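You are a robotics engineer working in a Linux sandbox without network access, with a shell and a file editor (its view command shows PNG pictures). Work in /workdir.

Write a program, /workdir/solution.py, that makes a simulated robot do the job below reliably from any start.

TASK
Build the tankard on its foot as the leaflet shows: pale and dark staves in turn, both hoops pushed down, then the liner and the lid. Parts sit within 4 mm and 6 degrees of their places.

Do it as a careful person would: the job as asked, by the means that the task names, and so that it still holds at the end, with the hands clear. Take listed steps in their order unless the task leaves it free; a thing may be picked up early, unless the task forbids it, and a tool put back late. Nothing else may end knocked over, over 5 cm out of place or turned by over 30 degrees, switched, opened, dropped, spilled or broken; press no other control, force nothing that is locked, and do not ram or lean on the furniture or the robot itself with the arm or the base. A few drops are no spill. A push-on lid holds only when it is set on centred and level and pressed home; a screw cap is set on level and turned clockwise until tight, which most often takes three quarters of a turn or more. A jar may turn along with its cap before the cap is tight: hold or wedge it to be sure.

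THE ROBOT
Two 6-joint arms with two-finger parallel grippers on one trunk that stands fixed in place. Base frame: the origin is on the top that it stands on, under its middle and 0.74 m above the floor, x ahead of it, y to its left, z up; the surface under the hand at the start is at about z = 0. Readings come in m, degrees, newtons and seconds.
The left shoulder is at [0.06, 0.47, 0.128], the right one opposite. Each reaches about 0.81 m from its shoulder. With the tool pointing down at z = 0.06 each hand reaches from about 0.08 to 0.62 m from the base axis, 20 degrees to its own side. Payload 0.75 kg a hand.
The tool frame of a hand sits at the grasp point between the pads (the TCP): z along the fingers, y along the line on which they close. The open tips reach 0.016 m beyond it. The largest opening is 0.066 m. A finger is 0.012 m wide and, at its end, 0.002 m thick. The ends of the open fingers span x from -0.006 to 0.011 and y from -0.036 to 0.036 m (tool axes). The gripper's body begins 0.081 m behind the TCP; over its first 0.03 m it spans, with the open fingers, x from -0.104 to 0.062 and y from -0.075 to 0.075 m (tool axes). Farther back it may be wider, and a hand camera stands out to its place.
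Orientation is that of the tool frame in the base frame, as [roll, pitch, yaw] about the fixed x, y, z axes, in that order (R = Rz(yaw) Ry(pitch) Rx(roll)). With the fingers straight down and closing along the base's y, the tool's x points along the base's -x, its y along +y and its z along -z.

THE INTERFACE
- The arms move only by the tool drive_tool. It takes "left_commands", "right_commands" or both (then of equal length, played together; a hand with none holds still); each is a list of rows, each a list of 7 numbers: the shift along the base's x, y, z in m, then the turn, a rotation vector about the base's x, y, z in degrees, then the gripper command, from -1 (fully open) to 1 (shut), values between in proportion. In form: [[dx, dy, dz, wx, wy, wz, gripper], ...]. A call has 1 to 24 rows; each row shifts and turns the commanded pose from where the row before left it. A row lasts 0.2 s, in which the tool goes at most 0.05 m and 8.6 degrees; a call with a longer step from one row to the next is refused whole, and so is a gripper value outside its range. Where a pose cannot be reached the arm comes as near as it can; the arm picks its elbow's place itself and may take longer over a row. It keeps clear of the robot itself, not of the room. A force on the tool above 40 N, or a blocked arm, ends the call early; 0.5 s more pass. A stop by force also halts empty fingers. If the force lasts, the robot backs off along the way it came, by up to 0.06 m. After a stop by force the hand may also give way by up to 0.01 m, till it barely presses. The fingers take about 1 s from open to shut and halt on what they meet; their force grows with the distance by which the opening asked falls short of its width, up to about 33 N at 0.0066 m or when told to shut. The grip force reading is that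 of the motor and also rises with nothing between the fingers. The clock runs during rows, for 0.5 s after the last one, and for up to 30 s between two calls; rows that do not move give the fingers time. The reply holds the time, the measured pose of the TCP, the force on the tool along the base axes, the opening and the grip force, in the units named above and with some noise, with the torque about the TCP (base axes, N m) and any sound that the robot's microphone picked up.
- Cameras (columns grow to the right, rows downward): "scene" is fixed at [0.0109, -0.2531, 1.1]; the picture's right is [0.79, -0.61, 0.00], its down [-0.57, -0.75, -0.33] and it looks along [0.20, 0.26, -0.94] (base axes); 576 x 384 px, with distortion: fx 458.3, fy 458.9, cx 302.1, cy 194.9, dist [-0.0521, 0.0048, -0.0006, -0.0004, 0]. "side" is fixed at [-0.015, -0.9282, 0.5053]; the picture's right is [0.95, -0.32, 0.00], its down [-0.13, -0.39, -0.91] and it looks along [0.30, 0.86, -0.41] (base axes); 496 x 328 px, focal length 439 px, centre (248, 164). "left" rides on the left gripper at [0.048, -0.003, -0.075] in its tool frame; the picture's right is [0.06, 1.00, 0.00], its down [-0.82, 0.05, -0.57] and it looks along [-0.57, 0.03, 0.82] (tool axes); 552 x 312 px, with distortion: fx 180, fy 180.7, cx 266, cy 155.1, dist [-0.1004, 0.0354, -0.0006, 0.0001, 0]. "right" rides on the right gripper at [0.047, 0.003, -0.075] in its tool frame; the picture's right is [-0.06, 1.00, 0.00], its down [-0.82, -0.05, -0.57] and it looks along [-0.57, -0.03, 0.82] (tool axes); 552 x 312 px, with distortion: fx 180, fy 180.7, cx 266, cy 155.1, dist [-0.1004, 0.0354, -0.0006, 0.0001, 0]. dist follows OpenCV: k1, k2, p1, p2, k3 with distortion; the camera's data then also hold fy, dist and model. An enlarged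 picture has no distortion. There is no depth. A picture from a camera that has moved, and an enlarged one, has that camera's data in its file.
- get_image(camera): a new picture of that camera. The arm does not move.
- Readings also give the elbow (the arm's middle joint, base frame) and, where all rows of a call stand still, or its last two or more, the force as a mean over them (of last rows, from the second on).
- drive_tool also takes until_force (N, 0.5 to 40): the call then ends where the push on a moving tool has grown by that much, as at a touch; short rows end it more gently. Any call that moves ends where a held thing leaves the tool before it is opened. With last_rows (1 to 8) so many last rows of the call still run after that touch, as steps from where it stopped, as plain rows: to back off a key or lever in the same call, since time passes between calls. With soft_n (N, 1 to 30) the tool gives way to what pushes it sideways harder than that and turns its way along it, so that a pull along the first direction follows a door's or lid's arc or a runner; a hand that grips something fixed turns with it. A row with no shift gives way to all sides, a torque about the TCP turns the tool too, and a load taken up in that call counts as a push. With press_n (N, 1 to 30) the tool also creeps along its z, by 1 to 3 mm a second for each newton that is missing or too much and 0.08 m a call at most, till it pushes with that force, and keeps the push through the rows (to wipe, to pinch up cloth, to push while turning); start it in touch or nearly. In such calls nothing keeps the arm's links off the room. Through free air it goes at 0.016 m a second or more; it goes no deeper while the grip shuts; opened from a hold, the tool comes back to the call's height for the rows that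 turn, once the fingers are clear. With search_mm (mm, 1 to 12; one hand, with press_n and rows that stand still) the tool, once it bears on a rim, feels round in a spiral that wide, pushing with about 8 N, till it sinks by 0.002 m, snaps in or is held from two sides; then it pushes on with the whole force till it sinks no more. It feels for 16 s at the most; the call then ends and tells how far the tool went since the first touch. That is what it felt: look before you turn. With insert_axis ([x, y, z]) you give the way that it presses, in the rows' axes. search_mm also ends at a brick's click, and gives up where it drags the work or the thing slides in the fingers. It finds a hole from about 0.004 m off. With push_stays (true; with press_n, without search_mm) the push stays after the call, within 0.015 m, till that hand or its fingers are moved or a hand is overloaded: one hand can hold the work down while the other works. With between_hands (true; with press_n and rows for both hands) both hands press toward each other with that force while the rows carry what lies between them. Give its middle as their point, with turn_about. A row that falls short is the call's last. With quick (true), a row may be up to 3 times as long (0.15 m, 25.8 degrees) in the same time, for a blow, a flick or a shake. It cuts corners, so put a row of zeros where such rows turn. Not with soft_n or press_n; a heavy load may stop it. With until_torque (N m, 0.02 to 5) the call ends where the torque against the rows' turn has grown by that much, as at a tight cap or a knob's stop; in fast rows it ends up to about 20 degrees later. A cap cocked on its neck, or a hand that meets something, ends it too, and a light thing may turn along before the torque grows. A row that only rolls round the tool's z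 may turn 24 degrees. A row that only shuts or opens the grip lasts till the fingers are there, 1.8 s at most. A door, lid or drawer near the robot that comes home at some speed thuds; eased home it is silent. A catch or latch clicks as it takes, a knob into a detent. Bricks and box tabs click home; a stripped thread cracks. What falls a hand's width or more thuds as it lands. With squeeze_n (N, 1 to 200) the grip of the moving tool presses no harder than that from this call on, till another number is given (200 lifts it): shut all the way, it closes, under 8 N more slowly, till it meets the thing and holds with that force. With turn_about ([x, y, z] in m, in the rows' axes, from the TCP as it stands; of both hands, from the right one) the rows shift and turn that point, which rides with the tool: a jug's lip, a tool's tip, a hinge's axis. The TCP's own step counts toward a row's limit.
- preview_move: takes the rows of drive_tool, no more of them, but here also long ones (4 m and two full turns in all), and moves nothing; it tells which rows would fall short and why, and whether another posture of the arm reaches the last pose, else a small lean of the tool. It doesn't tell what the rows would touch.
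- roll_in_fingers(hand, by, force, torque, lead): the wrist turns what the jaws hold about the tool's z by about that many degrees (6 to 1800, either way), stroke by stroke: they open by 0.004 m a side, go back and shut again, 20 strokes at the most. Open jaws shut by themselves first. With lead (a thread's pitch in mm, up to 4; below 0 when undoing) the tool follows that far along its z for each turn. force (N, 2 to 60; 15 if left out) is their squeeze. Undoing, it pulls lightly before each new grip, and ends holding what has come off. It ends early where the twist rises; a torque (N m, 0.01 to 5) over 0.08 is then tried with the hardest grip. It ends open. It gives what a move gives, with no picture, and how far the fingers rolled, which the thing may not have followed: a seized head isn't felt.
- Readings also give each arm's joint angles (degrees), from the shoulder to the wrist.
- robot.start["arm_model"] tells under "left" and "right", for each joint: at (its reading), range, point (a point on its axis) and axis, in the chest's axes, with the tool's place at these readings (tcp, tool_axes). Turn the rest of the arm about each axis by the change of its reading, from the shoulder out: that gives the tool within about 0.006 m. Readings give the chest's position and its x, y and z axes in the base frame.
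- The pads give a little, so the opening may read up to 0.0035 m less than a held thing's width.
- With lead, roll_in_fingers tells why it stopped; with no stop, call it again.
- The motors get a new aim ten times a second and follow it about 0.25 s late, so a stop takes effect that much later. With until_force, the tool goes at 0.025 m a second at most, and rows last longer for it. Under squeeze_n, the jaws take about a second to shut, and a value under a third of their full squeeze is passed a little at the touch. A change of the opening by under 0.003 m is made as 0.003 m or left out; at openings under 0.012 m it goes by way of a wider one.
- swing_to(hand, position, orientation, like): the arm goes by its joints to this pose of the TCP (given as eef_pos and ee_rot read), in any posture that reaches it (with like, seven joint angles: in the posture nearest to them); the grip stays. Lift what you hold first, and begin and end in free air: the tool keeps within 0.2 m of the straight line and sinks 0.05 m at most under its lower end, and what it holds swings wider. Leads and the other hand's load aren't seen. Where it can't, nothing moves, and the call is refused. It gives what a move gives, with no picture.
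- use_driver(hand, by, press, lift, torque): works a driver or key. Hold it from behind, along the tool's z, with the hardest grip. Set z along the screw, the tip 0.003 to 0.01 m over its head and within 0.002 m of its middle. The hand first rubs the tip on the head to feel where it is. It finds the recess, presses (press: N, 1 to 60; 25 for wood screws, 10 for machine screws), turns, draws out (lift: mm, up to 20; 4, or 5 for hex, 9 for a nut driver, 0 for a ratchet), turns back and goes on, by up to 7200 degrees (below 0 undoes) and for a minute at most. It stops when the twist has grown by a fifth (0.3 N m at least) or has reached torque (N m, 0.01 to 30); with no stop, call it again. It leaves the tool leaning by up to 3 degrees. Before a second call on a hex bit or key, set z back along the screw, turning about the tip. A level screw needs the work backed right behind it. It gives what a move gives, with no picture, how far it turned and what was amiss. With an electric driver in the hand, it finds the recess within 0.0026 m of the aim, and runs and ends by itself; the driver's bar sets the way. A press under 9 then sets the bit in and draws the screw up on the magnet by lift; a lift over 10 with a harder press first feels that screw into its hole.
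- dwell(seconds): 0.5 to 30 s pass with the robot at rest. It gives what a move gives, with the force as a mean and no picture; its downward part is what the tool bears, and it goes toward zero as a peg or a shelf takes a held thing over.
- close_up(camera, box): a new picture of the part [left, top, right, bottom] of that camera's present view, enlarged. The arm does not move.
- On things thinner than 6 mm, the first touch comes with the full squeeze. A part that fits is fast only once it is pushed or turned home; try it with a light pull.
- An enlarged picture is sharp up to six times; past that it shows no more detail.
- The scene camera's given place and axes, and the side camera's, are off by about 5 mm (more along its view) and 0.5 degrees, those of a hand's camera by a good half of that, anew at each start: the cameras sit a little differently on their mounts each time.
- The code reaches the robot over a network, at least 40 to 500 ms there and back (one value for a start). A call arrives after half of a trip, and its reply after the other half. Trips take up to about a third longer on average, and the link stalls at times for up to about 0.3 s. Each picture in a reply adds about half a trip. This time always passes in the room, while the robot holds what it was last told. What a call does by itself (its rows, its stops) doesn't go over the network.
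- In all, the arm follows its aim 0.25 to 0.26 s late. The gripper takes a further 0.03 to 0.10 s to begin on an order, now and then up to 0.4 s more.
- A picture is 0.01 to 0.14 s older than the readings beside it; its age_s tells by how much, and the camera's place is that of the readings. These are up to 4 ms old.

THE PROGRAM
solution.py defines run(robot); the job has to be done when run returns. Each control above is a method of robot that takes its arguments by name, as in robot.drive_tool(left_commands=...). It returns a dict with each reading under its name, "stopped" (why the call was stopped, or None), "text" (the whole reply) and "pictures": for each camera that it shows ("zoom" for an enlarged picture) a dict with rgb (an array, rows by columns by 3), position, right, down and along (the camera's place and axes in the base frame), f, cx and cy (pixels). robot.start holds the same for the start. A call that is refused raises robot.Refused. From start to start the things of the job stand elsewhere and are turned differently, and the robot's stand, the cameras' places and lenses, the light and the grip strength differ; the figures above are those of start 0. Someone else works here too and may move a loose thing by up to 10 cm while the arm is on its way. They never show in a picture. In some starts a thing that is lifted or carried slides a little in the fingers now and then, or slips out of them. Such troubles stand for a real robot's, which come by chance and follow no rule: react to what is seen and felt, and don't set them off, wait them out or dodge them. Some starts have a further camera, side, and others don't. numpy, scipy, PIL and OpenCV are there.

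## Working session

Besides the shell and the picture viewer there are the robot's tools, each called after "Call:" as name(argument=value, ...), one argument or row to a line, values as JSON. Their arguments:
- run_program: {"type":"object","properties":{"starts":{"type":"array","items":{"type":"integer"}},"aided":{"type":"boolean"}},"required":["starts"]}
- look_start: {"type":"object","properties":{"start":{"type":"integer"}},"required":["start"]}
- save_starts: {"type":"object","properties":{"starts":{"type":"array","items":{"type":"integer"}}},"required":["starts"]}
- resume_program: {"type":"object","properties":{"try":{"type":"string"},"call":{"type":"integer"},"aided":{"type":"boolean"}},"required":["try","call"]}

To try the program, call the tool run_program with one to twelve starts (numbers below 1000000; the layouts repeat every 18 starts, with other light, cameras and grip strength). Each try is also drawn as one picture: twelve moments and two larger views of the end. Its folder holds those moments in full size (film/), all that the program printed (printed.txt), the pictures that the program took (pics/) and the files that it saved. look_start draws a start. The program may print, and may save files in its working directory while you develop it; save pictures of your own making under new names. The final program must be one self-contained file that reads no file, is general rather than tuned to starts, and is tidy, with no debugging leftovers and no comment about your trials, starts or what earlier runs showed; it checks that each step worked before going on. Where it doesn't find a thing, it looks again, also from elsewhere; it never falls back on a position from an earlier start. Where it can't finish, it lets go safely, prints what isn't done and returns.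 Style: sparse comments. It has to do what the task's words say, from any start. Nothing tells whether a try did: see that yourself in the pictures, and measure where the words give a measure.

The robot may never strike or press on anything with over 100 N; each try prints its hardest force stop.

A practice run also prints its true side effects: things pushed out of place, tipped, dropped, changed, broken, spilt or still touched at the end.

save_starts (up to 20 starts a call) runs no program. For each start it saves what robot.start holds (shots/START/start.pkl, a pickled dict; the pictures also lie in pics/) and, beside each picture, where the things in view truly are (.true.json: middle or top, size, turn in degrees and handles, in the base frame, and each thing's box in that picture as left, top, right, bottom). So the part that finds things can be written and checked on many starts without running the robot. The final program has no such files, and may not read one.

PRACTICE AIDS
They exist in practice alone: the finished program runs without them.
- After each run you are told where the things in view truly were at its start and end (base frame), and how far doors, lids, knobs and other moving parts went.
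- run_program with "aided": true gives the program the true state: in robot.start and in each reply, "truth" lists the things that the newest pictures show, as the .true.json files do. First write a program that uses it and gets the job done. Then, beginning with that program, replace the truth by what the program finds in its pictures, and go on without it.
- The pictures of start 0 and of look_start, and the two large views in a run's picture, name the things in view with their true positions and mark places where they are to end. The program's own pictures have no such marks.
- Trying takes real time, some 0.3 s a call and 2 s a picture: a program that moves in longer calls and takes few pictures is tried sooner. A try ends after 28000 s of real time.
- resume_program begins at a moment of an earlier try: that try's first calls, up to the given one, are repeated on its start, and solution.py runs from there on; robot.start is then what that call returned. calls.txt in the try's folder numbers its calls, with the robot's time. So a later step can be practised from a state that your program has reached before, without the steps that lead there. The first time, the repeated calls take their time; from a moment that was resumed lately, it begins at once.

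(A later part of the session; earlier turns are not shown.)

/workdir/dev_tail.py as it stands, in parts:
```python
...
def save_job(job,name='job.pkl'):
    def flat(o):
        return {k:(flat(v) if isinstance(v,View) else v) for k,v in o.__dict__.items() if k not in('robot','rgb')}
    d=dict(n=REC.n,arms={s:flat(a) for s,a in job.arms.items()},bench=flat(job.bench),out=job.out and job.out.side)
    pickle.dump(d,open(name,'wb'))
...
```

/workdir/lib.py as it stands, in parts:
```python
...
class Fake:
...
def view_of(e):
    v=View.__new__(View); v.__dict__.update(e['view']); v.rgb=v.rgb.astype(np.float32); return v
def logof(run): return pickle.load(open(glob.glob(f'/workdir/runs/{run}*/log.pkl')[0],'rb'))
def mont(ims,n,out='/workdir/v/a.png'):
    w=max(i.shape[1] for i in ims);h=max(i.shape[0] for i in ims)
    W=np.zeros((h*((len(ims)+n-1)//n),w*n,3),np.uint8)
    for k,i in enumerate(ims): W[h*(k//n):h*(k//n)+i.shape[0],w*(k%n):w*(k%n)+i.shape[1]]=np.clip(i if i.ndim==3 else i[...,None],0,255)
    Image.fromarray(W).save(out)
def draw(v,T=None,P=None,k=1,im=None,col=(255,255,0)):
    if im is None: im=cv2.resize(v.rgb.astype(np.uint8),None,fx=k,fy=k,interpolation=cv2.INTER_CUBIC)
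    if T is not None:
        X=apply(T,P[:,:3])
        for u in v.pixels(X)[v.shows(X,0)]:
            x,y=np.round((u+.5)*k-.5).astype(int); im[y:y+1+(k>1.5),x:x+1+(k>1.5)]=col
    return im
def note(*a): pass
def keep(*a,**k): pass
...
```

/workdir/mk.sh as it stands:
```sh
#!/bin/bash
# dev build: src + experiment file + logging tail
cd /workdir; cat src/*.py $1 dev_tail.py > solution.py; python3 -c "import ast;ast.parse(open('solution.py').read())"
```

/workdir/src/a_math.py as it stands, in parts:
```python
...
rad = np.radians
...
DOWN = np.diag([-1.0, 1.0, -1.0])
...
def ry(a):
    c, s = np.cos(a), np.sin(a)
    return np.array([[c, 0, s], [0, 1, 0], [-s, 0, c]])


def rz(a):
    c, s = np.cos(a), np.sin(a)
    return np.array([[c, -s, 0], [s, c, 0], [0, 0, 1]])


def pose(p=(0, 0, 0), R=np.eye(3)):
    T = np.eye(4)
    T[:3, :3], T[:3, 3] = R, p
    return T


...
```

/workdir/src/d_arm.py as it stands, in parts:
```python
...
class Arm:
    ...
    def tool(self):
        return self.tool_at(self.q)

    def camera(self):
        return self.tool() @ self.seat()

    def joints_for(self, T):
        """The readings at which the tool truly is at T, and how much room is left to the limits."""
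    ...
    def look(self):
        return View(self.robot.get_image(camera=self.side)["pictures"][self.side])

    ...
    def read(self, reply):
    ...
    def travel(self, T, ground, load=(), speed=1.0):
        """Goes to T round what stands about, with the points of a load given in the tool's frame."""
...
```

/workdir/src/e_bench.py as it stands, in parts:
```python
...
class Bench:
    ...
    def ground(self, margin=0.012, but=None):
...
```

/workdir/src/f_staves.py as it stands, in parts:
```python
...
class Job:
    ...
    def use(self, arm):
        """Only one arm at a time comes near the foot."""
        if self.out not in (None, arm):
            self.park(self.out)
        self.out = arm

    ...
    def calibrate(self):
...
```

View /workdir/v/a.png

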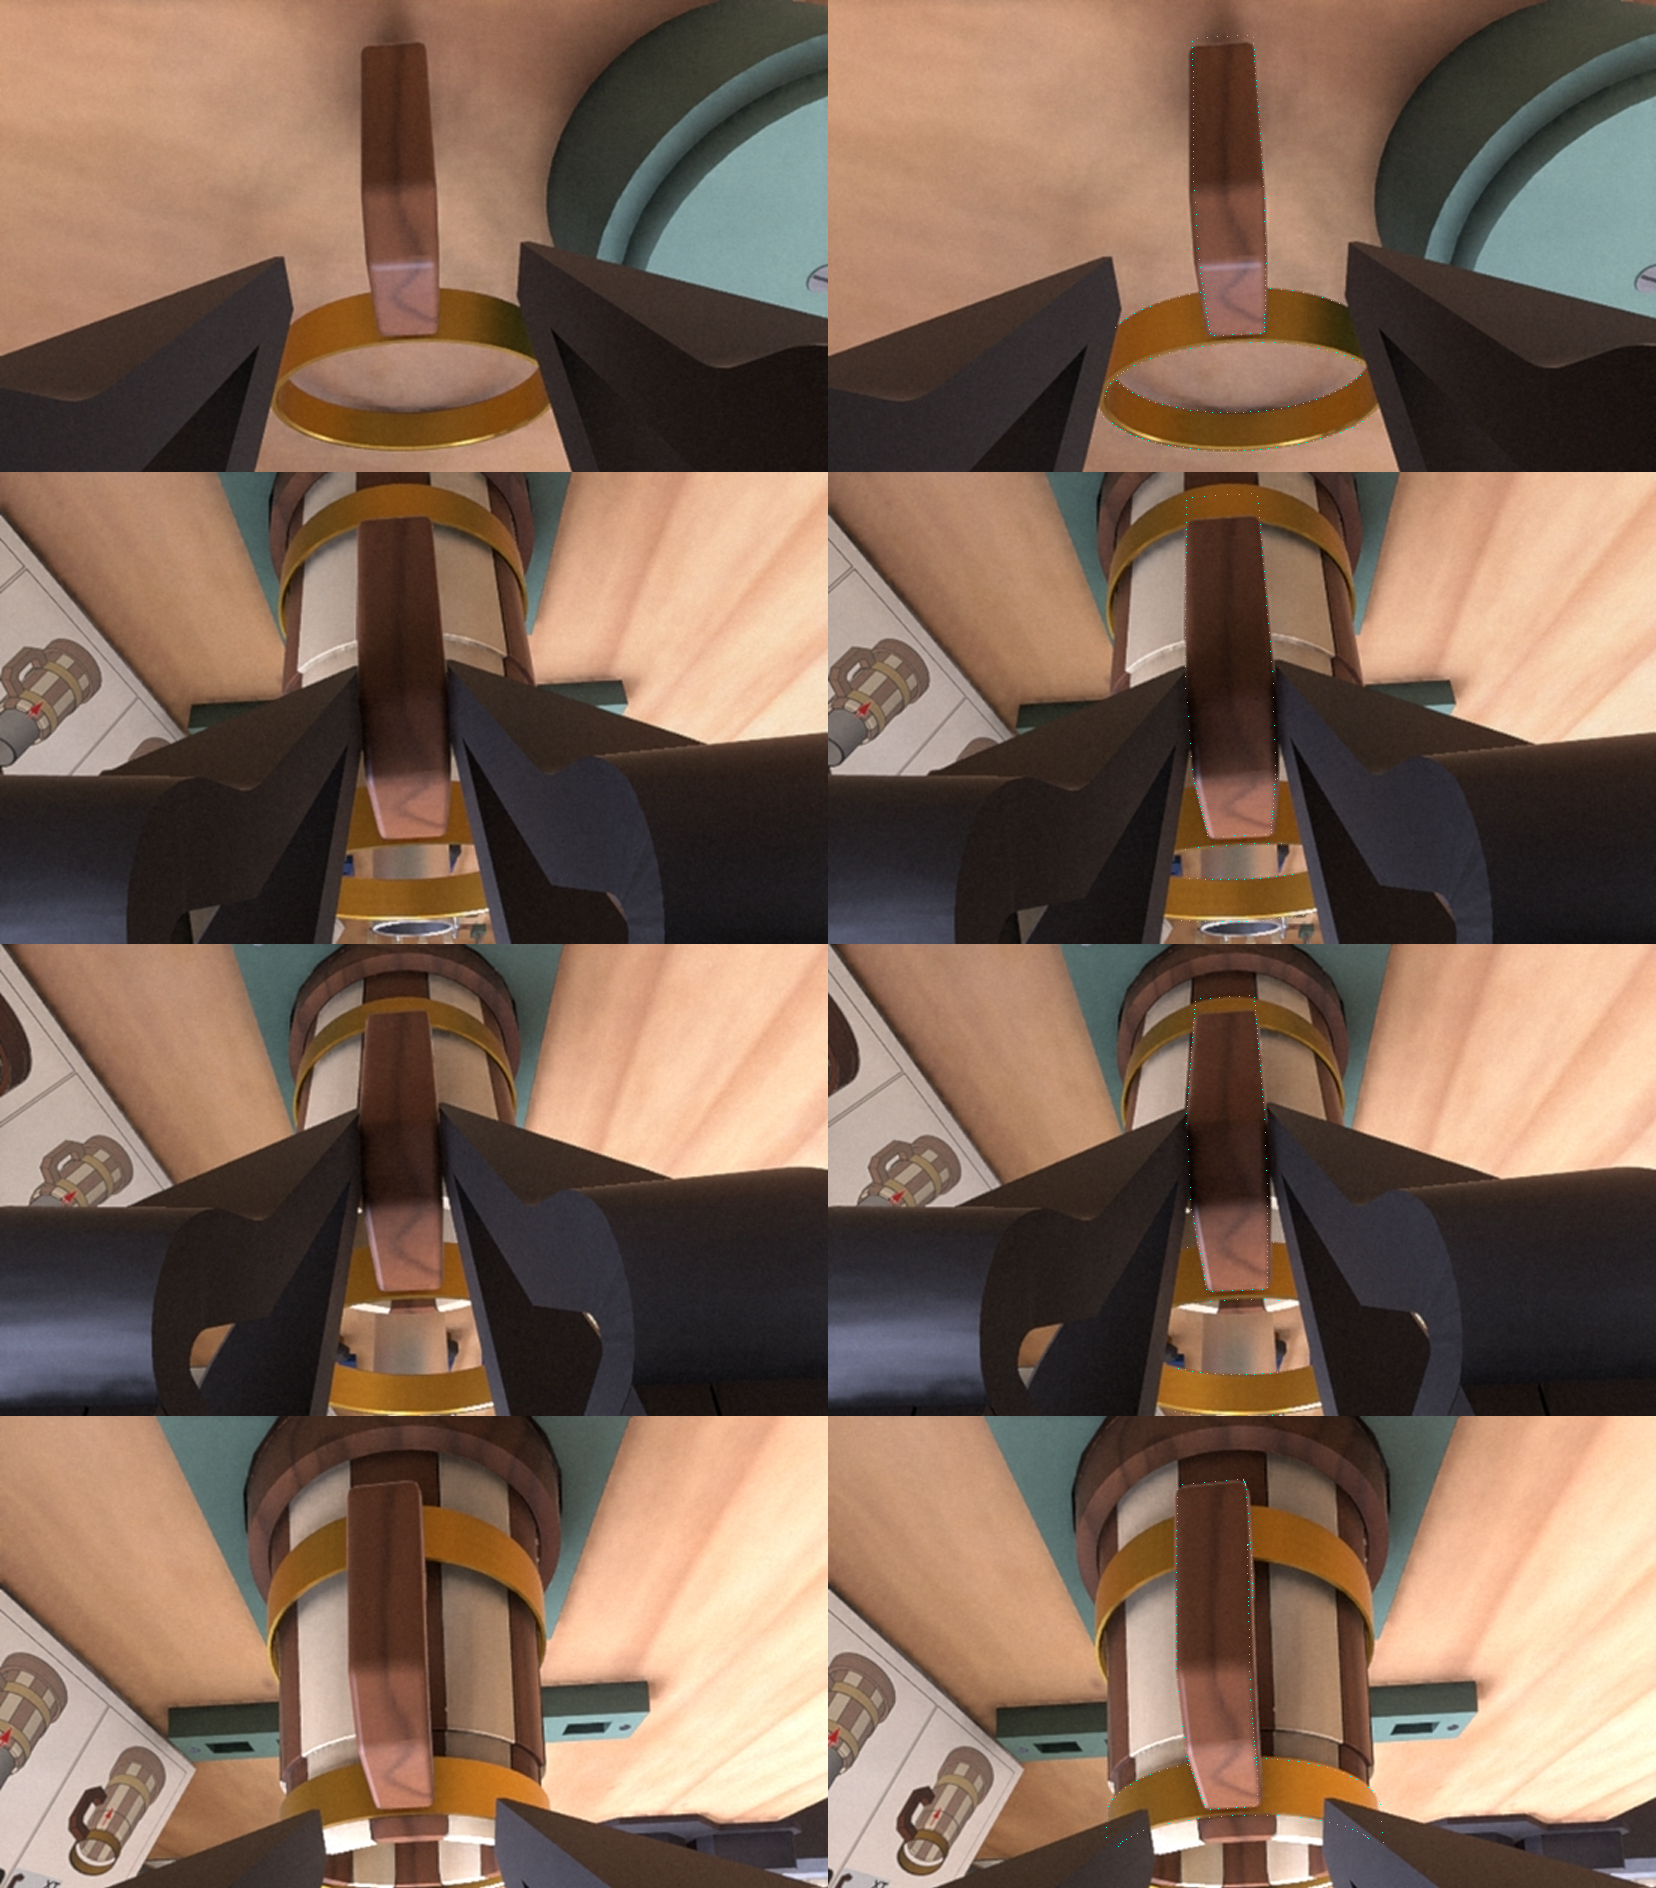

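```bash
cd /workdir
python3 - <<'E'
exec(open('/workdir/lib.py').read())
ims=[cv2.resize(Fake(n).start['pictures']['scene']['rgb'],None,fx=.8,fy=.8,interpolation=cv2.INTER_AREA) for n in (1,2,3,5,6,7,8,9,12,13,16,17)]
mont(ims,4)
E
```

```text
(no output)
```

View /workdir/v/a.png

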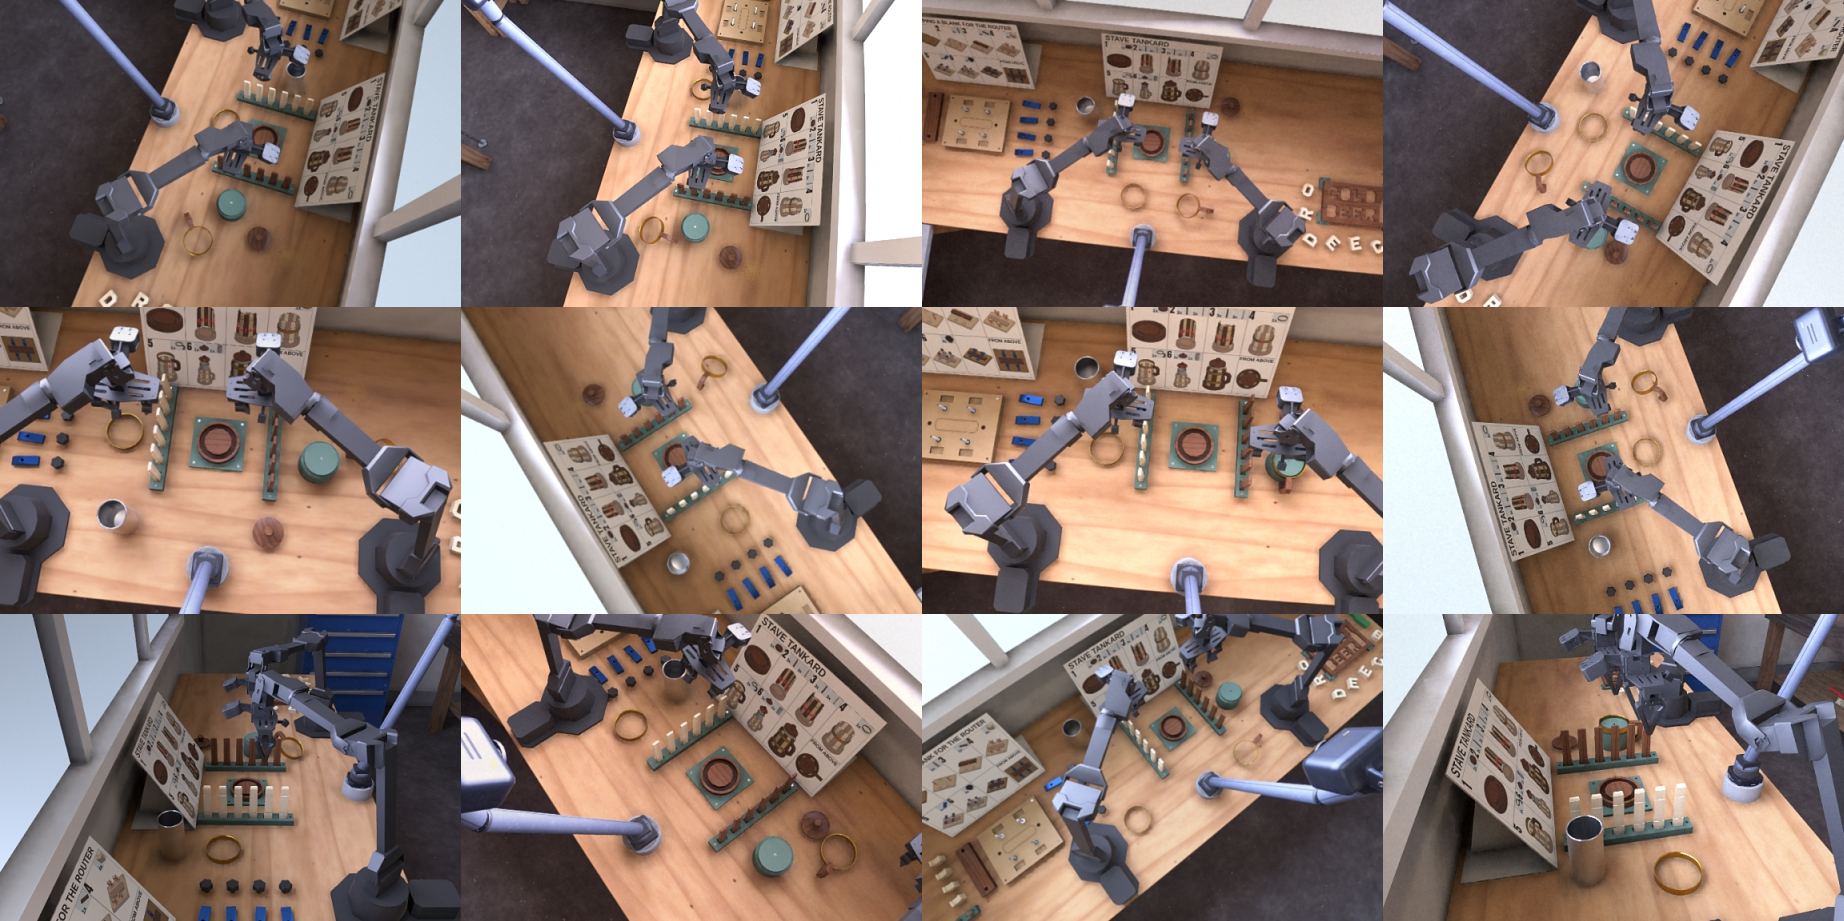

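```bash
cd /workdir && cat > e9.py <<'E'

def main(robot):
    job=Job(robot); job.calibrate()
    for side in (-1,1):
        arm=job.arms[side]; job.use(arm)
        for x,y,z,yaw,tilt in ((-.03,.33,.24,-90,0),(-.2,.16,.24,-70,0),(.08,.33,.22,-60,0),(-.16,.36,.24,-100,-10)):
            T=pose([x,y*side,z],rz(rad(yaw*side))@DOWN@ry(-rad(tilt)))
            note(side,x,y,arm.joints_for(T)[1])
            if arm.joints_for(T)[1]>0:
                arm.travel(T,job.bench.ground(0.02)); v=arm.look()
                keep('survey',v,cam=arm.camera(),side=side,tool=arm.tool())
    save_job(job)
E
./mk.sh e9.py
```

```text
(no output)
```

Call:
run_program(
  starts=[6,7,9,11,14,15,17,3,12,13],
)

```text
start 6: the program ran to its end; ended at 88 s after 42 calls; force stops 0; side effects: none; picture: runs/017_start6/film.png
truly, at the start (base frame, m): pale stave middle [0.212, 0.155, 0.067], turned -180.0 degrees; pale stave middle [0.257, 0.155, 0.067], turned -180.0 degrees; pale stave middle [0.302, 0.155, 0.067], turned -180.0 degrees; pale stave middle [0.347, 0.155, 0.067], turned -180.0 degrees; pale stave middle [0.392, 0.155, 0.067], turned -180.0 degrees; pale stave middle [0.437, 0.155, 0.067], turned -180.0 degrees; dark stave middle [0.213, -0.134, 0.067], turned 0.0 degrees; dark stave middle [0.258, -0.134, 0.067], turned 0.0 degrees; dark stave middle [0.303, -0.134, 0.067], turned 0.0 degrees; dark stave middle [0.348, -0.134, 0.067], turned 0.0 degrees; dark stave middle [0.393, -0.134, 0.067], turned 0.0 degrees; dark stave middle [0.438, -0.134, 0.067], turned 0.0 degrees; plain hoop middle [0.329, 0.261, 0.008], turned -112.0 degrees; handle hoop middle [0.317, -0.391, 0.016], turned 89.0 degrees; steel liner middle [0.095, 0.22,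 0.064], turned -64.0 degrees; tankard lid middle [0.099, -0.138, 0.022], turned -152.0 degrees
truly, at the end (base frame, m): pale stave middle [0.212, 0.155, 0.067], turned -180.0 degrees; pale stave middle [0.257, 0.155, 0.067], turned -180.0 degrees; pale stave middle [0.302, 0.155, 0.067], turned -180.0 degrees; pale stave middle [0.347, 0.155, 0.067], turned -180.0 degrees; pale stave middle [0.392, 0.155, 0.067], turned -180.0 degrees; pale stave middle [0.437, 0.155, 0.067], turned -180.0 degrees; dark stave middle [0.213, -0.134, 0.067], turned 0.0 degrees; dark stave middle [0.258, -0.134, 0.067], turned 0.0 degrees; dark stave middle [0.303, -0.134, 0.067], turned 0.0 degrees; dark stave middle [0.348, -0.134, 0.067], turned 0.0 degrees; dark stave middle [0.393, -0.134, 0.067], turned 0.0 degrees; dark stave middle [0.438, -0.134, 0.067], turned 0.0 degrees; plain hoop middle [0.329, 0.261, 0.008], turned -112.0 degrees; handle hoop middle [0.317, -0.391, 0.016], turned 89.0 degrees; steel liner middle [0.095, 0.22, 0.064], turned -64.0 degrees; tankard lid middle [0.099, -0.138, 0.022], turned -152.0 degrees

start 7: the program ran to its end; ended at 79 s after 42 calls; force stops 0; side effects: none; picture: runs/017_start7/film.png
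truly, at the start (base frame, m): pale stave middle [0.263, 0.155, 0.067], turned -180.0 degrees; pale stave middle [0.308, 0.155, 0.067], turned -180.0 degrees; pale stave middle [0.353, 0.155, 0.067], turned -180.0 degrees; pale stave middle [0.398, 0.155, 0.067], turned -180.0 degrees; pale stave middle [0.443, 0.155, 0.067], turned -180.0 degrees; pale stave middle [0.488, 0.155, 0.067], turned -180.0 degrees; dark stave middle [0.262, -0.135, 0.067], turned 0.0 degrees; dark stave middle [0.307, -0.135, 0.067], turned 0.0 degrees; dark stave middle [0.352, -0.135, 0.067], turned 0.0 degrees; dark stave middle [0.397, -0.135, 0.067], turned 0.0 degrees; dark stave middle [0.442, -0.135, 0.067], turned 0.0 degrees; dark stave middle [0.487, -0.135, 0.067], turned 0.0 degrees; plain hoop middle [0.329, 0.294, 0.008], turned 133.0 degrees; handle hoop middle [0.114, -0.183, 0.016], turned 22.0 degrees; steel liner middle [0.555, 0.305, 0.064], turned -49.0 degrees; tankard lid middle [0.5, -0.351, 0.022], turned 162.0 degrees
truly, at the end (base frame, m): pale stave middle [0.263, 0.155, 0.067], turned -180.0 degrees; pale stave middle [0.308, 0.155, 0.067], turned -180.0 degrees; pale stave middle [0.353, 0.155, 0.067], turned -180.0 degrees; pale stave middle [0.398, 0.155, 0.067], turned -180.0 degrees; pale stave middle [0.443, 0.155, 0.067], turned -180.0 degrees; pale stave middle [0.488, 0.155, 0.067], turned -180.0 degrees; dark stave middle [0.262, -0.135, 0.067], turned 0.0 degrees; dark stave middle [0.307, -0.135, 0.067], turned 0.0 degrees; dark stave middle [0.352, -0.135, 0.067], turned 0.0 degrees; dark stave middle [0.397, -0.135, 0.067], turned 0.0 degrees; dark stave middle [0.442, -0.135, 0.067], turned 0.0 degrees; dark stave middle [0.487,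 -0.135, 0.067], turned 0.0 degrees; plain hoop middle [0.329, 0.294, 0.008], turned 133.0 degrees; handle hoop middle [0.114, -0.183, 0.016], turned 22.0 degrees; steel liner middle [0.555, 0.305, 0.064], turned -49.0 degrees; tankard lid middle [0.5, -0.351, 0.022], turned 162.0 degrees

start 9: the program ran to its end; ended at 82 s after 42 calls; force stops 0; side effects: none; picture: runs/017_start9/film.png
truly, at the start (base frame, m): pale stave middle [0.262, 0.155, 0.067], turned -180.0 degrees; pale stave middle [0.307, 0.155, 0.067], turned -180.0 degrees; pale stave middle [0.352, 0.155, 0.067], turned -180.0 degrees; pale stave middle [0.397, 0.155, 0.067], turned -180.0 degrees; pale stave middle [0.442, 0.155, 0.067], turned -180.0 degrees; pale stave middle [0.487, 0.155, 0.067], turned -180.0 degrees; dark stave middle [0.263, -0.134, 0.067], turned 0.0 degrees; dark stave middle [0.308, -0.134, 0.067], turned 0.0 degrees; dark stave middle [0.353, -0.134, 0.067], turned 0.0 degrees; dark stave middle [0.398, -0.134, 0.067], turned 0.0 degrees; dark stave middle [0.443, -0.134, 0.067], turned 0.0 degrees; dark stave middle [0.488, -0.134, 0.067], turned 0.0 degrees; plain hoop middle [0.208, 0.011, 0.008], turned 24.0 degrees; handle hoop middle [0.117, -0.198, 0.016], turned 122.0 degrees; steel liner middle [0.454, 0.262, 0.064], turned -122.0 degrees; tankard lid middle [0.512, -0.269, 0.022], turned -26.0 degrees
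truly, at the end (base frame, m): pale stave middle [0.262, 0.155, 0.067], turned -180.0 degrees; pale stave middle [0.307, 0.155, 0.067], turned -180.0 degrees; pale stave middle [0.352, 0.155, 0.067], turned -180.0 degrees; pale stave middle [0.397, 0.155, 0.067], turned -180.0 degrees; pale stave middle [0.442, 0.155, 0.067], turned -180.0 degrees; pale stave middle [0.487, 0.155, 0.067], turned -180.0 degrees; dark stave middle [0.263, -0.134, 0.067], turned 0.0 degrees; dark stave middle [0.308, -0.134, 0.067], turned 0.0 degrees; dark stave middle [0.353, -0.134, 0.067], turned 0.0 degrees; dark stave middle [0.398, -0.134, 0.067], turned 0.0 degrees; dark stave middle [0.443, -0.134, 0.067], turned 0.0 degrees; dark stave middle [0.488, -0.134, 0.067], turned 0.0 degrees; plain hoop middle [0.208, 0.011, 0.008], turned 24.0 degrees; handle hoop middle [0.117, -0.198, 0.016], turned 122.0 degrees; steel liner middle [0.454, 0.262, 0.064], turned -122.0 degrees; tankard lid middle [0.512, -0.269, 0.022], turned -26.0 degrees

start 11: the program ran to its end; ended at 92 s after 42 calls; force stops 0; side effects: none; picture: runs/017_start11/film.png
truly, at the start (base frame, m): pale stave middle [0.263, 0.155, 0.067], turned -180.0 degrees; pale stave middle [0.308, 0.155, 0.067], turned -180.0 degrees; pale stave middle [0.353, 0.155, 0.067], turned -180.0 degrees; pale stave middle [0.398, 0.155, 0.067], turned -180.0 degrees; pale stave middle [0.443, 0.155, 0.067], turned -180.0 degrees; pale stave middle [0.488, 0.155, 0.067], turned -180.0 degrees; dark stave middle [0.262, -0.135, 0.067], turned 0.0 degrees; dark stave middle [0.307, -0.135, 0.067], turned 0.0 degrees; dark stave middle [0.352, -0.135, 0.067], turned 0.0 degrees; dark stave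 middle [0.397, -0.135, 0.067], turned 0.0 degrees; dark stave middle [0.442, -0.135, 0.067], turned 0.0 degrees; dark stave middle [0.487, -0.135, 0.067], turned 0.0 degrees; plain hoop middle [0.325, 0.263, 0.008], turned -100.0 degrees; handle hoop middle [0.165, -0.293, 0.016], turned 3.0 degrees; steel liner middle [0.215, 0.082, 0.064], turned -148.0 degrees; tankard lid middle [0.536, -0.316, 0.022], turned -24.0 degrees
truly, at the end (base frame, m): pale stave middle [0.263, 0.155, 0.067], turned -180.0 degrees; pale stave middle [0.308, 0.155, 0.067], turned -180.0 degrees; pale stave middle [0.353, 0.155, 0.067], turned -180.0 degrees; pale stave middle [0.398, 0.155, 0.067], turned -180.0 degrees; pale stave middle [0.443, 0.155, 0.067], turned -180.0 degrees; pale stave middle [0.488, 0.155, 0.067], turned -180.0 degrees; dark stave middle [0.262, -0.135, 0.067], turned 0.0 degrees; dark stave middle [0.307, -0.135, 0.067], turned 0.0 degrees; dark stave middle [0.352, -0.135, 0.067], turned 0.0 degrees; dark stave middle [0.397, -0.135, 0.067], turned 0.0 degrees; dark stave middle [0.442, -0.135, 0.067], turned 0.0 degrees; dark stave middle [0.487, -0.135, 0.067], turned 0.0 degrees; plain hoop middle [0.325, 0.263, 0.008], turned -100.0 degrees; handle hoop middle [0.165, -0.293, 0.016], turned 3.0 degrees; steel liner middle [0.215, 0.082, 0.064], turned -148.0 degrees; tankard lid middle [0.536, -0.316, 0.022], turned -24.0 degrees

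start 14: the program ran to its end; ended at 78 s after 42 calls; force stops 0; side effects: none; picture: runs/017_start14/film.png
truly, at the start (base frame, m): pale stave middle [0.262, 0.105, 0.067], turned -180.0 degrees; pale stave middle [0.307, 0.105, 0.067], turned -180.0 degrees; pale stave middle [0.352, 0.105, 0.067], turned -180.0 degrees; pale stave middle [0.397, 0.105, 0.067], turned -180.0 degrees; pale stave middle [0.442, 0.105, 0.067], turned -180.0 degrees; pale stave middle [0.487, 0.105, 0.067], turned -180.0 degrees; dark stave middle [0.263, -0.184, 0.067], turned 0.0 degrees; dark stave middle [0.308, -0.184, 0.067], turned 0.0 degrees; dark stave middle [0.353, -0.184, 0.067], turned 0.0 degrees; dark stave middle [0.398, -0.184, 0.067], turned 0.0 degrees; dark stave middle [0.443, -0.184, 0.067], turned 0.0 degrees; dark stave middle [0.488, -0.184, 0.067], turned 0.0 degrees; plain hoop middle [0.177, 0.205, 0.008], turned 145.0 degrees; handle hoop middle [0.315, -0.302, 0.041], turned -180.0 degrees; steel liner middle [0.379, 0.204, 0.064], turned 126.0 degrees; tankard lid middle [0.459, -0.358, 0.022], turned 55.0 degrees
truly, at the end (base frame, m): pale stave middle [0.262, 0.105, 0.067], turned -180.0 degrees; pale stave middle [0.307, 0.105, 0.067], turned -180.0 degrees; pale stave middle [0.352, 0.105, 0.067], turned -180.0 degrees; pale stave middle [0.397, 0.105, 0.067], turned -180.0 degrees; pale stave middle [0.442, 0.105, 0.067], turned -180.0 degrees; pale stave middle [0.487, 0.105, 0.067], turned -180.0 degrees; dark stave middle [0.263, -0.184, 0.067], turned 0.0 degrees; dark stave middle [0.308, -0.184, 0.067], turned 0.0 degrees; dark stave middle [0.353, -0.184, 0.067], turned 0.0 degrees; dark stave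 middle [0.398, -0.184, 0.067], turned 0.0 degrees; dark stave middle [0.443, -0.184, 0.067], turned 0.0 degrees; dark stave middle [0.488, -0.184, 0.067], turned 0.0 degrees; plain hoop middle [0.177, 0.205, 0.008], turned 145.0 degrees; handle hoop middle [0.315, -0.302, 0.041], turned -180.0 degrees; steel liner middle [0.379, 0.204, 0.064], turned 126.0 degrees; tankard lid middle [0.459, -0.358, 0.022], turned 55.0 degrees

start 15: the program ran to its end; ended at 84 s after 42 calls; force stops 0; side effects: none; picture: runs/017_start15/film.png
truly, at the start (base frame, m): pale stave middle [0.213, 0.155, 0.067], turned -180.0 degrees; pale stave middle [0.258, 0.155, 0.067], turned -180.0 degrees; pale stave middle [0.303, 0.155, 0.067], turned -180.0 degrees; pale stave middle [0.348, 0.155, 0.067], turned -180.0 degrees; pale stave middle [0.393, 0.155, 0.067], turned -180.0 degrees; pale stave middle [0.438, 0.155, 0.067], turned -180.0 degrees; dark stave middle [0.212, -0.135, 0.067], turned 0.0 degrees; dark stave middle [0.257, -0.135, 0.067], turned 0.0 degrees; dark stave middle [0.302, -0.135, 0.067], turned 0.0 degrees; dark stave middle [0.347, -0.135, 0.067], turned 0.0 degrees; dark stave middle [0.392, -0.135, 0.067], turned 0.0 degrees; dark stave middle [0.437, -0.135, 0.067], turned 0.0 degrees; plain hoop middle [0.496, 0.305, 0.008], turned -117.0 degrees; handle hoop middle [0.147, -0.257, 0.016], turned 134.0 degrees; steel liner middle [0.261, 0.299, 0.064], turned 19.0 degrees; tankard lid middle [0.448, -0.291, 0.022], turned -25.0 degrees
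truly, at the end (base frame, m): pale stave middle [0.213, 0.155, 0.067], turned -180.0 degrees; pale stave middle [0.258, 0.155, 0.067], turned -180.0 degrees; pale stave middle [0.303, 0.155, 0.067], turned -180.0 degrees; pale stave middle [0.348, 0.155, 0.067], turned -180.0 degrees; pale stave middle [0.393, 0.155, 0.067], turned -180.0 degrees; pale stave middle [0.438, 0.155, 0.067], turned -180.0 degrees; dark stave middle [0.212, -0.135, 0.067], turned 0.0 degrees; dark stave middle [0.257, -0.135, 0.067], turned 0.0 degrees; dark stave middle [0.302, -0.135, 0.067], turned 0.0 degrees; dark stave middle [0.347, -0.135, 0.067], turned 0.0 degrees; dark stave middle [0.392, -0.135, 0.067], turned 0.0 degrees; dark stave middle [0.437, -0.135, 0.067], turned 0.0 degrees; plain hoop middle [0.496, 0.305, 0.008], turned -117.0 degrees; handle hoop middle [0.147, -0.257, 0.016], turned 134.0 degrees; steel liner middle [0.261, 0.299, 0.064], turned 19.0 degrees; tankard lid middle [0.448, -0.291, 0.022], turned -25.0 degrees

start 17: the program ran to its end; ended at 79 s after 42 calls; force stops 0; side effects: none; picture: runs/017_start17/film.png
truly, at the start (base frame, m): pale stave middle [0.212, 0.105, 0.067], turned -180.0 degrees; pale stave middle [0.257, 0.105, 0.067], turned -180.0 degrees; pale stave middle [0.302, 0.105, 0.067], turned -180.0 degrees; pale stave middle [0.347, 0.105, 0.067], turned -180.0 degrees; pale stave middle [0.392, 0.105, 0.067], turned -180.0 degrees; pale stave middle [0.437, 0.105, 0.067], turned -180.0 degrees; dark stave middle [0.213, -0.184, 0.067], turned 0.0 degrees; dark stave middle [0.258, -0.184, 0.067], turned 0.0 degrees; dark stave middle [0.303, -0.184, 0.067], turned 0.0 degrees; dark stave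 middle [0.348, -0.184, 0.067], turned 0.0 degrees; dark stave middle [0.393, -0.184, 0.067], turned 0.0 degrees; dark stave middle [0.438, -0.184, 0.067], turned 0.0 degrees; plain hoop middle [0.25, 0.231, 0.008], turned -85.0 degrees; handle hoop middle [0.265, -0.302, 0.041], turned -180.0 degrees; steel liner middle [0.427, 0.189, 0.064], turned -174.0 degrees; tankard lid middle [0.438, -0.321, 0.022], turned -121.0 degrees
truly, at the end (base frame, m): pale stave middle [0.212, 0.105, 0.067], turned -180.0 degrees; pale stave middle [0.257, 0.105, 0.067], turned -180.0 degrees; pale stave middle [0.302, 0.105, 0.067], turned -180.0 degrees; pale stave middle [0.347, 0.105, 0.067], turned -180.0 degrees; pale stave middle [0.392, 0.105, 0.067], turned -180.0 degrees; pale stave middle [0.437, 0.105, 0.067], turned -180.0 degrees; dark stave middle [0.213, -0.184, 0.067], turned 0.0 degrees; dark stave middle [0.258, -0.184, 0.067], turned 0.0 degrees; dark stave middle [0.303, -0.184, 0.067], turned 0.0 degrees; dark stave middle [0.348, -0.184, 0.067], turned 0.0 degrees; dark stave middle [0.393, -0.184, 0.067], turned 0.0 degrees; dark stave middle [0.438, -0.184, 0.067], turned 0.0 degrees; plain hoop middle [0.25, 0.231, 0.008], turned -85.0 degrees; handle hoop middle [0.265, -0.302, 0.041], turned -180.0 degrees; steel liner middle [0.427, 0.189, 0.064], turned -174.0 degrees; tankard lid middle [0.438, -0.321, 0.022], turned -121.0 degrees

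start 3: the program ran to its end; ended at 79 s after 42 calls; force stops 0; side effects: none; picture: runs/017_start3/film.png
truly, at the start (base frame, m): pale stave middle [0.262, 0.155, 0.067], turned -180.0 degrees; pale stave middle [0.307, 0.155, 0.067], turned -180.0 degrees; pale stave middle [0.352, 0.155, 0.067], turned -180.0 degrees; pale stave middle [0.397, 0.155, 0.067], turned -180.0 degrees; pale stave middle [0.442, 0.155, 0.067], turned -180.0 degrees; pale stave middle [0.487, 0.155, 0.067], turned -180.0 degrees; dark stave middle [0.263, -0.134, 0.067], turned 0.0 degrees; dark stave middle [0.308, -0.134, 0.067], turned 0.0 degrees; dark stave middle [0.353, -0.134, 0.067], turned 0.0 degrees; dark stave middle [0.398, -0.134, 0.067], turned 0.0 degrees; dark stave middle [0.443, -0.134, 0.067], turned 0.0 degrees; dark stave middle [0.488, -0.134, 0.067], turned 0.0 degrees; plain hoop middle [0.154, 0.057, 0.008], turned -82.0 degrees; handle hoop middle [0.136, -0.19, 0.016], turned -96.0 degrees; steel liner middle [0.464, 0.265, 0.064], turned -108.0 degrees; tankard lid middle [0.551, -0.29, 0.022], turned 86.0 degrees
truly, at the end (base frame, m): pale stave middle [0.262, 0.155, 0.067], turned -180.0 degrees; pale stave middle [0.307, 0.155, 0.067], turned -180.0 degrees; pale stave middle [0.352, 0.155, 0.067], turned -180.0 degrees; pale stave middle [0.397, 0.155, 0.067], turned -180.0 degrees; pale stave middle [0.442, 0.155, 0.067], turned -180.0 degrees; pale stave middle [0.487, 0.155, 0.067], turned -180.0 degrees; dark stave middle [0.263, -0.134, 0.067], turned 0.0 degrees; dark stave middle [0.308, -0.134, 0.067], turned 0.0 degrees; dark stave middle [0.353, -0.134, 0.067], turned 0.0 degrees; dark stave middle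 [0.398, -0.134, 0.067], turned 0.0 degrees; dark stave middle [0.443, -0.134, 0.067], turned 0.0 degrees; dark stave middle [0.488, -0.134, 0.067], turned 0.0 degrees; plain hoop middle [0.154, 0.057, 0.008], turned -82.0 degrees; handle hoop middle [0.136, -0.19, 0.016], turned -96.0 degrees; steel liner middle [0.464, 0.265, 0.064], turned -108.0 degrees; tankard lid middle [0.551, -0.29, 0.022], turned 86.0 degrees

start 12: the program ran to its end; ended at 76 s after 42 calls; force stops 0; side effects: none; picture: runs/017_start12/film.png
truly, at the start (base frame, m): pale stave middle [0.263, 0.155, 0.067], turned -180.0 degrees; pale stave middle [0.308, 0.155, 0.067], turned -180.0 degrees; pale stave middle [0.353, 0.155, 0.067], turned -180.0 degrees; pale stave middle [0.398, 0.155, 0.067], turned -180.0 degrees; pale stave middle [0.443, 0.155, 0.067], turned -180.0 degrees; pale stave middle [0.488, 0.155, 0.067], turned -180.0 degrees; dark stave middle [0.262, -0.135, 0.067], turned 0.0 degrees; dark stave middle [0.307, -0.135, 0.067], turned 0.0 degrees; dark stave middle [0.352, -0.135, 0.067], turned 0.0 degrees; dark stave middle [0.397, -0.135, 0.067], turned 0.0 degrees; dark stave middle [0.442, -0.135, 0.067], turned 0.0 degrees; dark stave middle [0.487, -0.135, 0.067], turned 0.0 degrees; plain hoop middle [0.437, 0.282, 0.008], turned 114.0 degrees; handle hoop middle [0.22, -0.262, 0.016], turned -50.0 degrees; steel liner middle [0.573, 0.294, 0.064], turned -142.0 degrees; tankard lid middle [0.553, -0.304, 0.022], turned -141.0 degrees
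truly, at the end (base frame, m): pale stave middle [0.263, 0.155, 0.067], turned -180.0 degrees; pale stave middle [0.308, 0.155, 0.067], turned -180.0 degrees; pale stave middle [0.353, 0.155, 0.067], turned -180.0 degrees; pale stave middle [0.398, 0.155, 0.067], turned -180.0 degrees; pale stave middle [0.443, 0.155, 0.067], turned -180.0 degrees; pale stave middle [0.488, 0.155, 0.067], turned -180.0 degrees; dark stave middle [0.262, -0.135, 0.067], turned 0.0 degrees; dark stave middle [0.307, -0.135, 0.067], turned 0.0 degrees; dark stave middle [0.352, -0.135, 0.067], turned 0.0 degrees; dark stave middle [0.397, -0.135, 0.067], turned 0.0 degrees; dark stave middle [0.442, -0.135, 0.067], turned 0.0 degrees; dark stave middle [0.487, -0.135, 0.067], turned 0.0 degrees; plain hoop middle [0.437, 0.282, 0.008], turned 114.0 degrees; handle hoop middle [0.22, -0.262, 0.016], turned -50.0 degrees; steel liner middle [0.573, 0.294, 0.064], turned -142.0 degrees; tankard lid middle [0.553, -0.304, 0.022], turned -141.0 degrees

start 13: the program ran to its end; ended at 87 s after 42 calls; force stops 0; side effects: none; picture: runs/017_start13/film.png
truly, at the start (base frame, m): pale stave middle [0.163, 0.155, 0.067], turned -180.0 degrees; pale stave middle [0.208, 0.155, 0.067], turned -180.0 degrees; pale stave middle [0.253, 0.155, 0.067], turned -180.0 degrees; pale stave middle [0.298, 0.155, 0.067], turned -180.0 degrees; pale stave middle [0.343, 0.155, 0.067], turned -180.0 degrees; pale stave middle [0.388, 0.155, 0.067], turned -180.0 degrees; dark stave middle [0.162, -0.135, 0.067], turned 0.0 degrees; dark stave middle [0.207, -0.135, 0.067], turned 0.0 degrees; dark stave middle [0.252, -0.135, 0.067], turned 0.0 degrees; dark stave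 middle [0.297, -0.135, 0.067], turned 0.0 degrees; dark stave middle [0.342, -0.135, 0.067], turned 0.0 degrees; dark stave middle [0.387, -0.135, 0.067], turned 0.0 degrees; plain hoop middle [0.16, 0.298, 0.008], turned -144.0 degrees; handle hoop middle [0.367, -0.352, 0.036], turned -170.0 degrees; steel liner middle [0.335, 0.309, 0.064], turned -59.0 degrees; tankard lid middle [0.389, -0.257, 0.022], turned 164.0 degrees
truly, at the end (base frame, m): pale stave middle [0.163, 0.155, 0.067], turned -180.0 degrees; pale stave middle [0.208, 0.155, 0.067], turned -180.0 degrees; pale stave middle [0.253, 0.155, 0.067], turned -180.0 degrees; pale stave middle [0.298, 0.155, 0.067], turned -180.0 degrees; pale stave middle [0.343, 0.155, 0.067], turned -180.0 degrees; pale stave middle [0.388, 0.155, 0.067], turned -180.0 degrees; dark stave middle [0.162, -0.135, 0.067], turned 0.0 degrees; dark stave middle [0.207, -0.135, 0.067], turned 0.0 degrees; dark stave middle [0.252, -0.135, 0.067], turned 0.0 degrees; dark stave middle [0.297, -0.135, 0.067], turned 0.0 degrees; dark stave middle [0.342, -0.135, 0.067], turned 0.0 degrees; dark stave middle [0.387, -0.135, 0.067], turned 0.0 degrees; plain hoop middle [0.16, 0.298, 0.008], turned -144.0 degrees; handle hoop middle [0.367, -0.352, 0.036], turned -170.0 degrees; steel liner middle [0.335, 0.309, 0.064], turned -59.0 degrees; tankard lid middle [0.389, -0.257, 0.022], turned 164.0 degrees
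```

```bash
cd /workdir && python3 - <<'E'
exec(open('/workdir/lib.py').read())
ims=[]
for n in (7,13,14):
    L=logof(f'017_start{n}'); print(len(L))
    ims+=[cv2.resize(e['view']['rgb'],None,fx=.85,fy=.85,interpolation=cv2.INTER_AREA) for e in L]+[np.zeros((5,5,3))]*(8-len(L))
mont(ims,4)
E
```

```text
8
8
8
```

View /workdir/v/a.png

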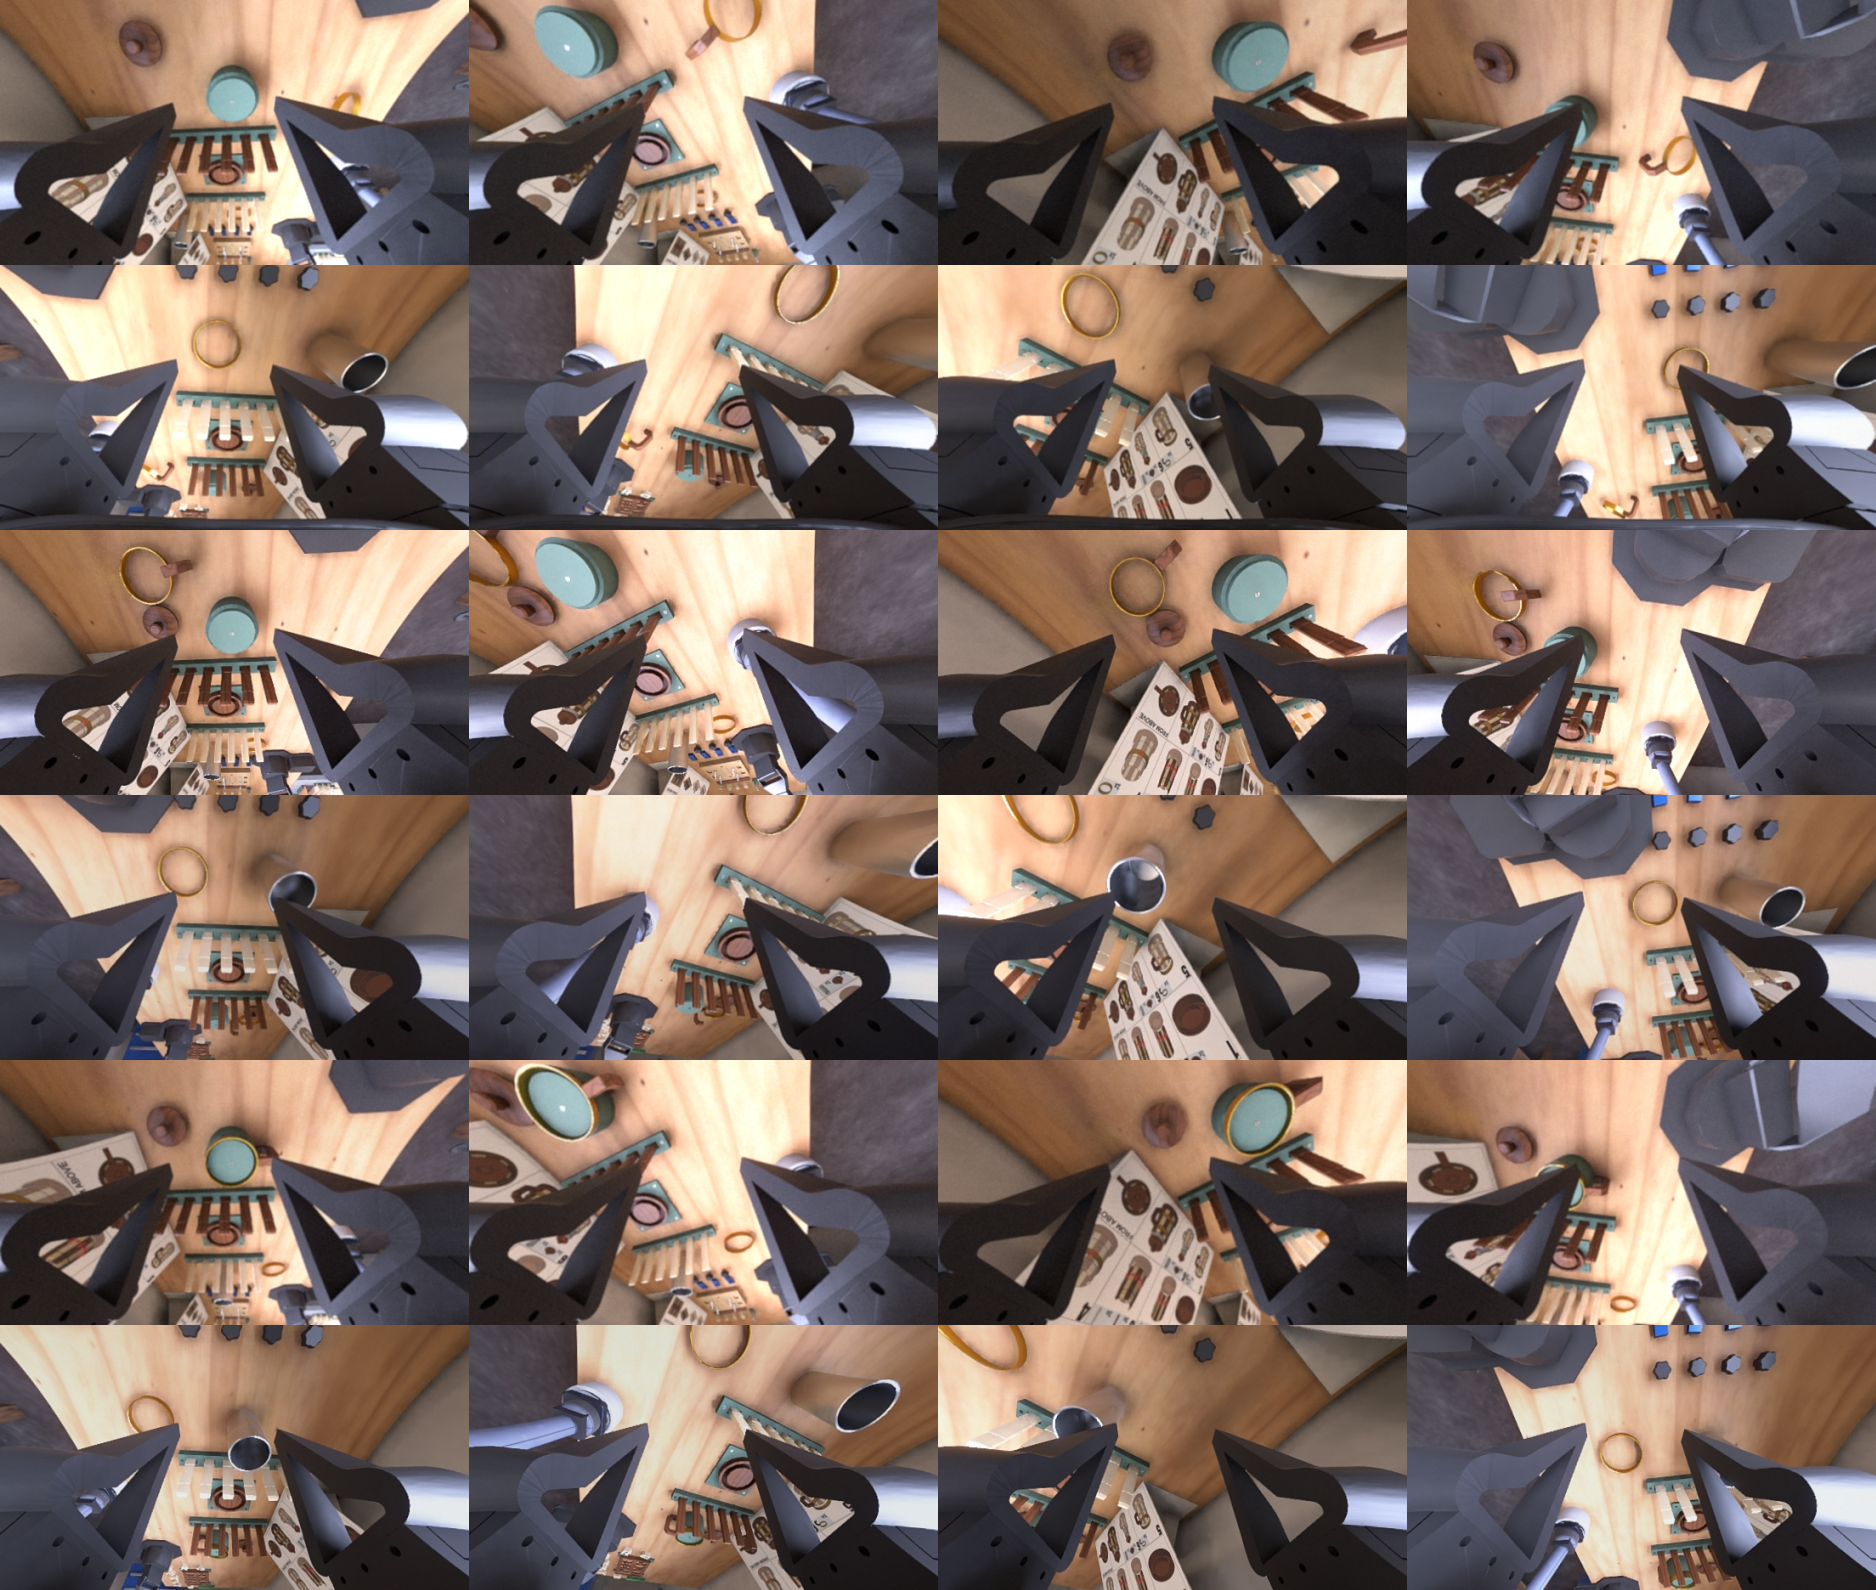

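```bash
cd /workdir && python3 - <<'E'
exec(open('/workdir/lib.py').read())
L=logof('016')
ims=[]
for e in L:
    if e['n'] in (328,335,403,409,438,446):
        v=view_of(e); ims.append(draw(v,e['T'],e['E'],1.5,col=(0,255,255)))
mont(ims,2)
E
```

```text
(no output)
```

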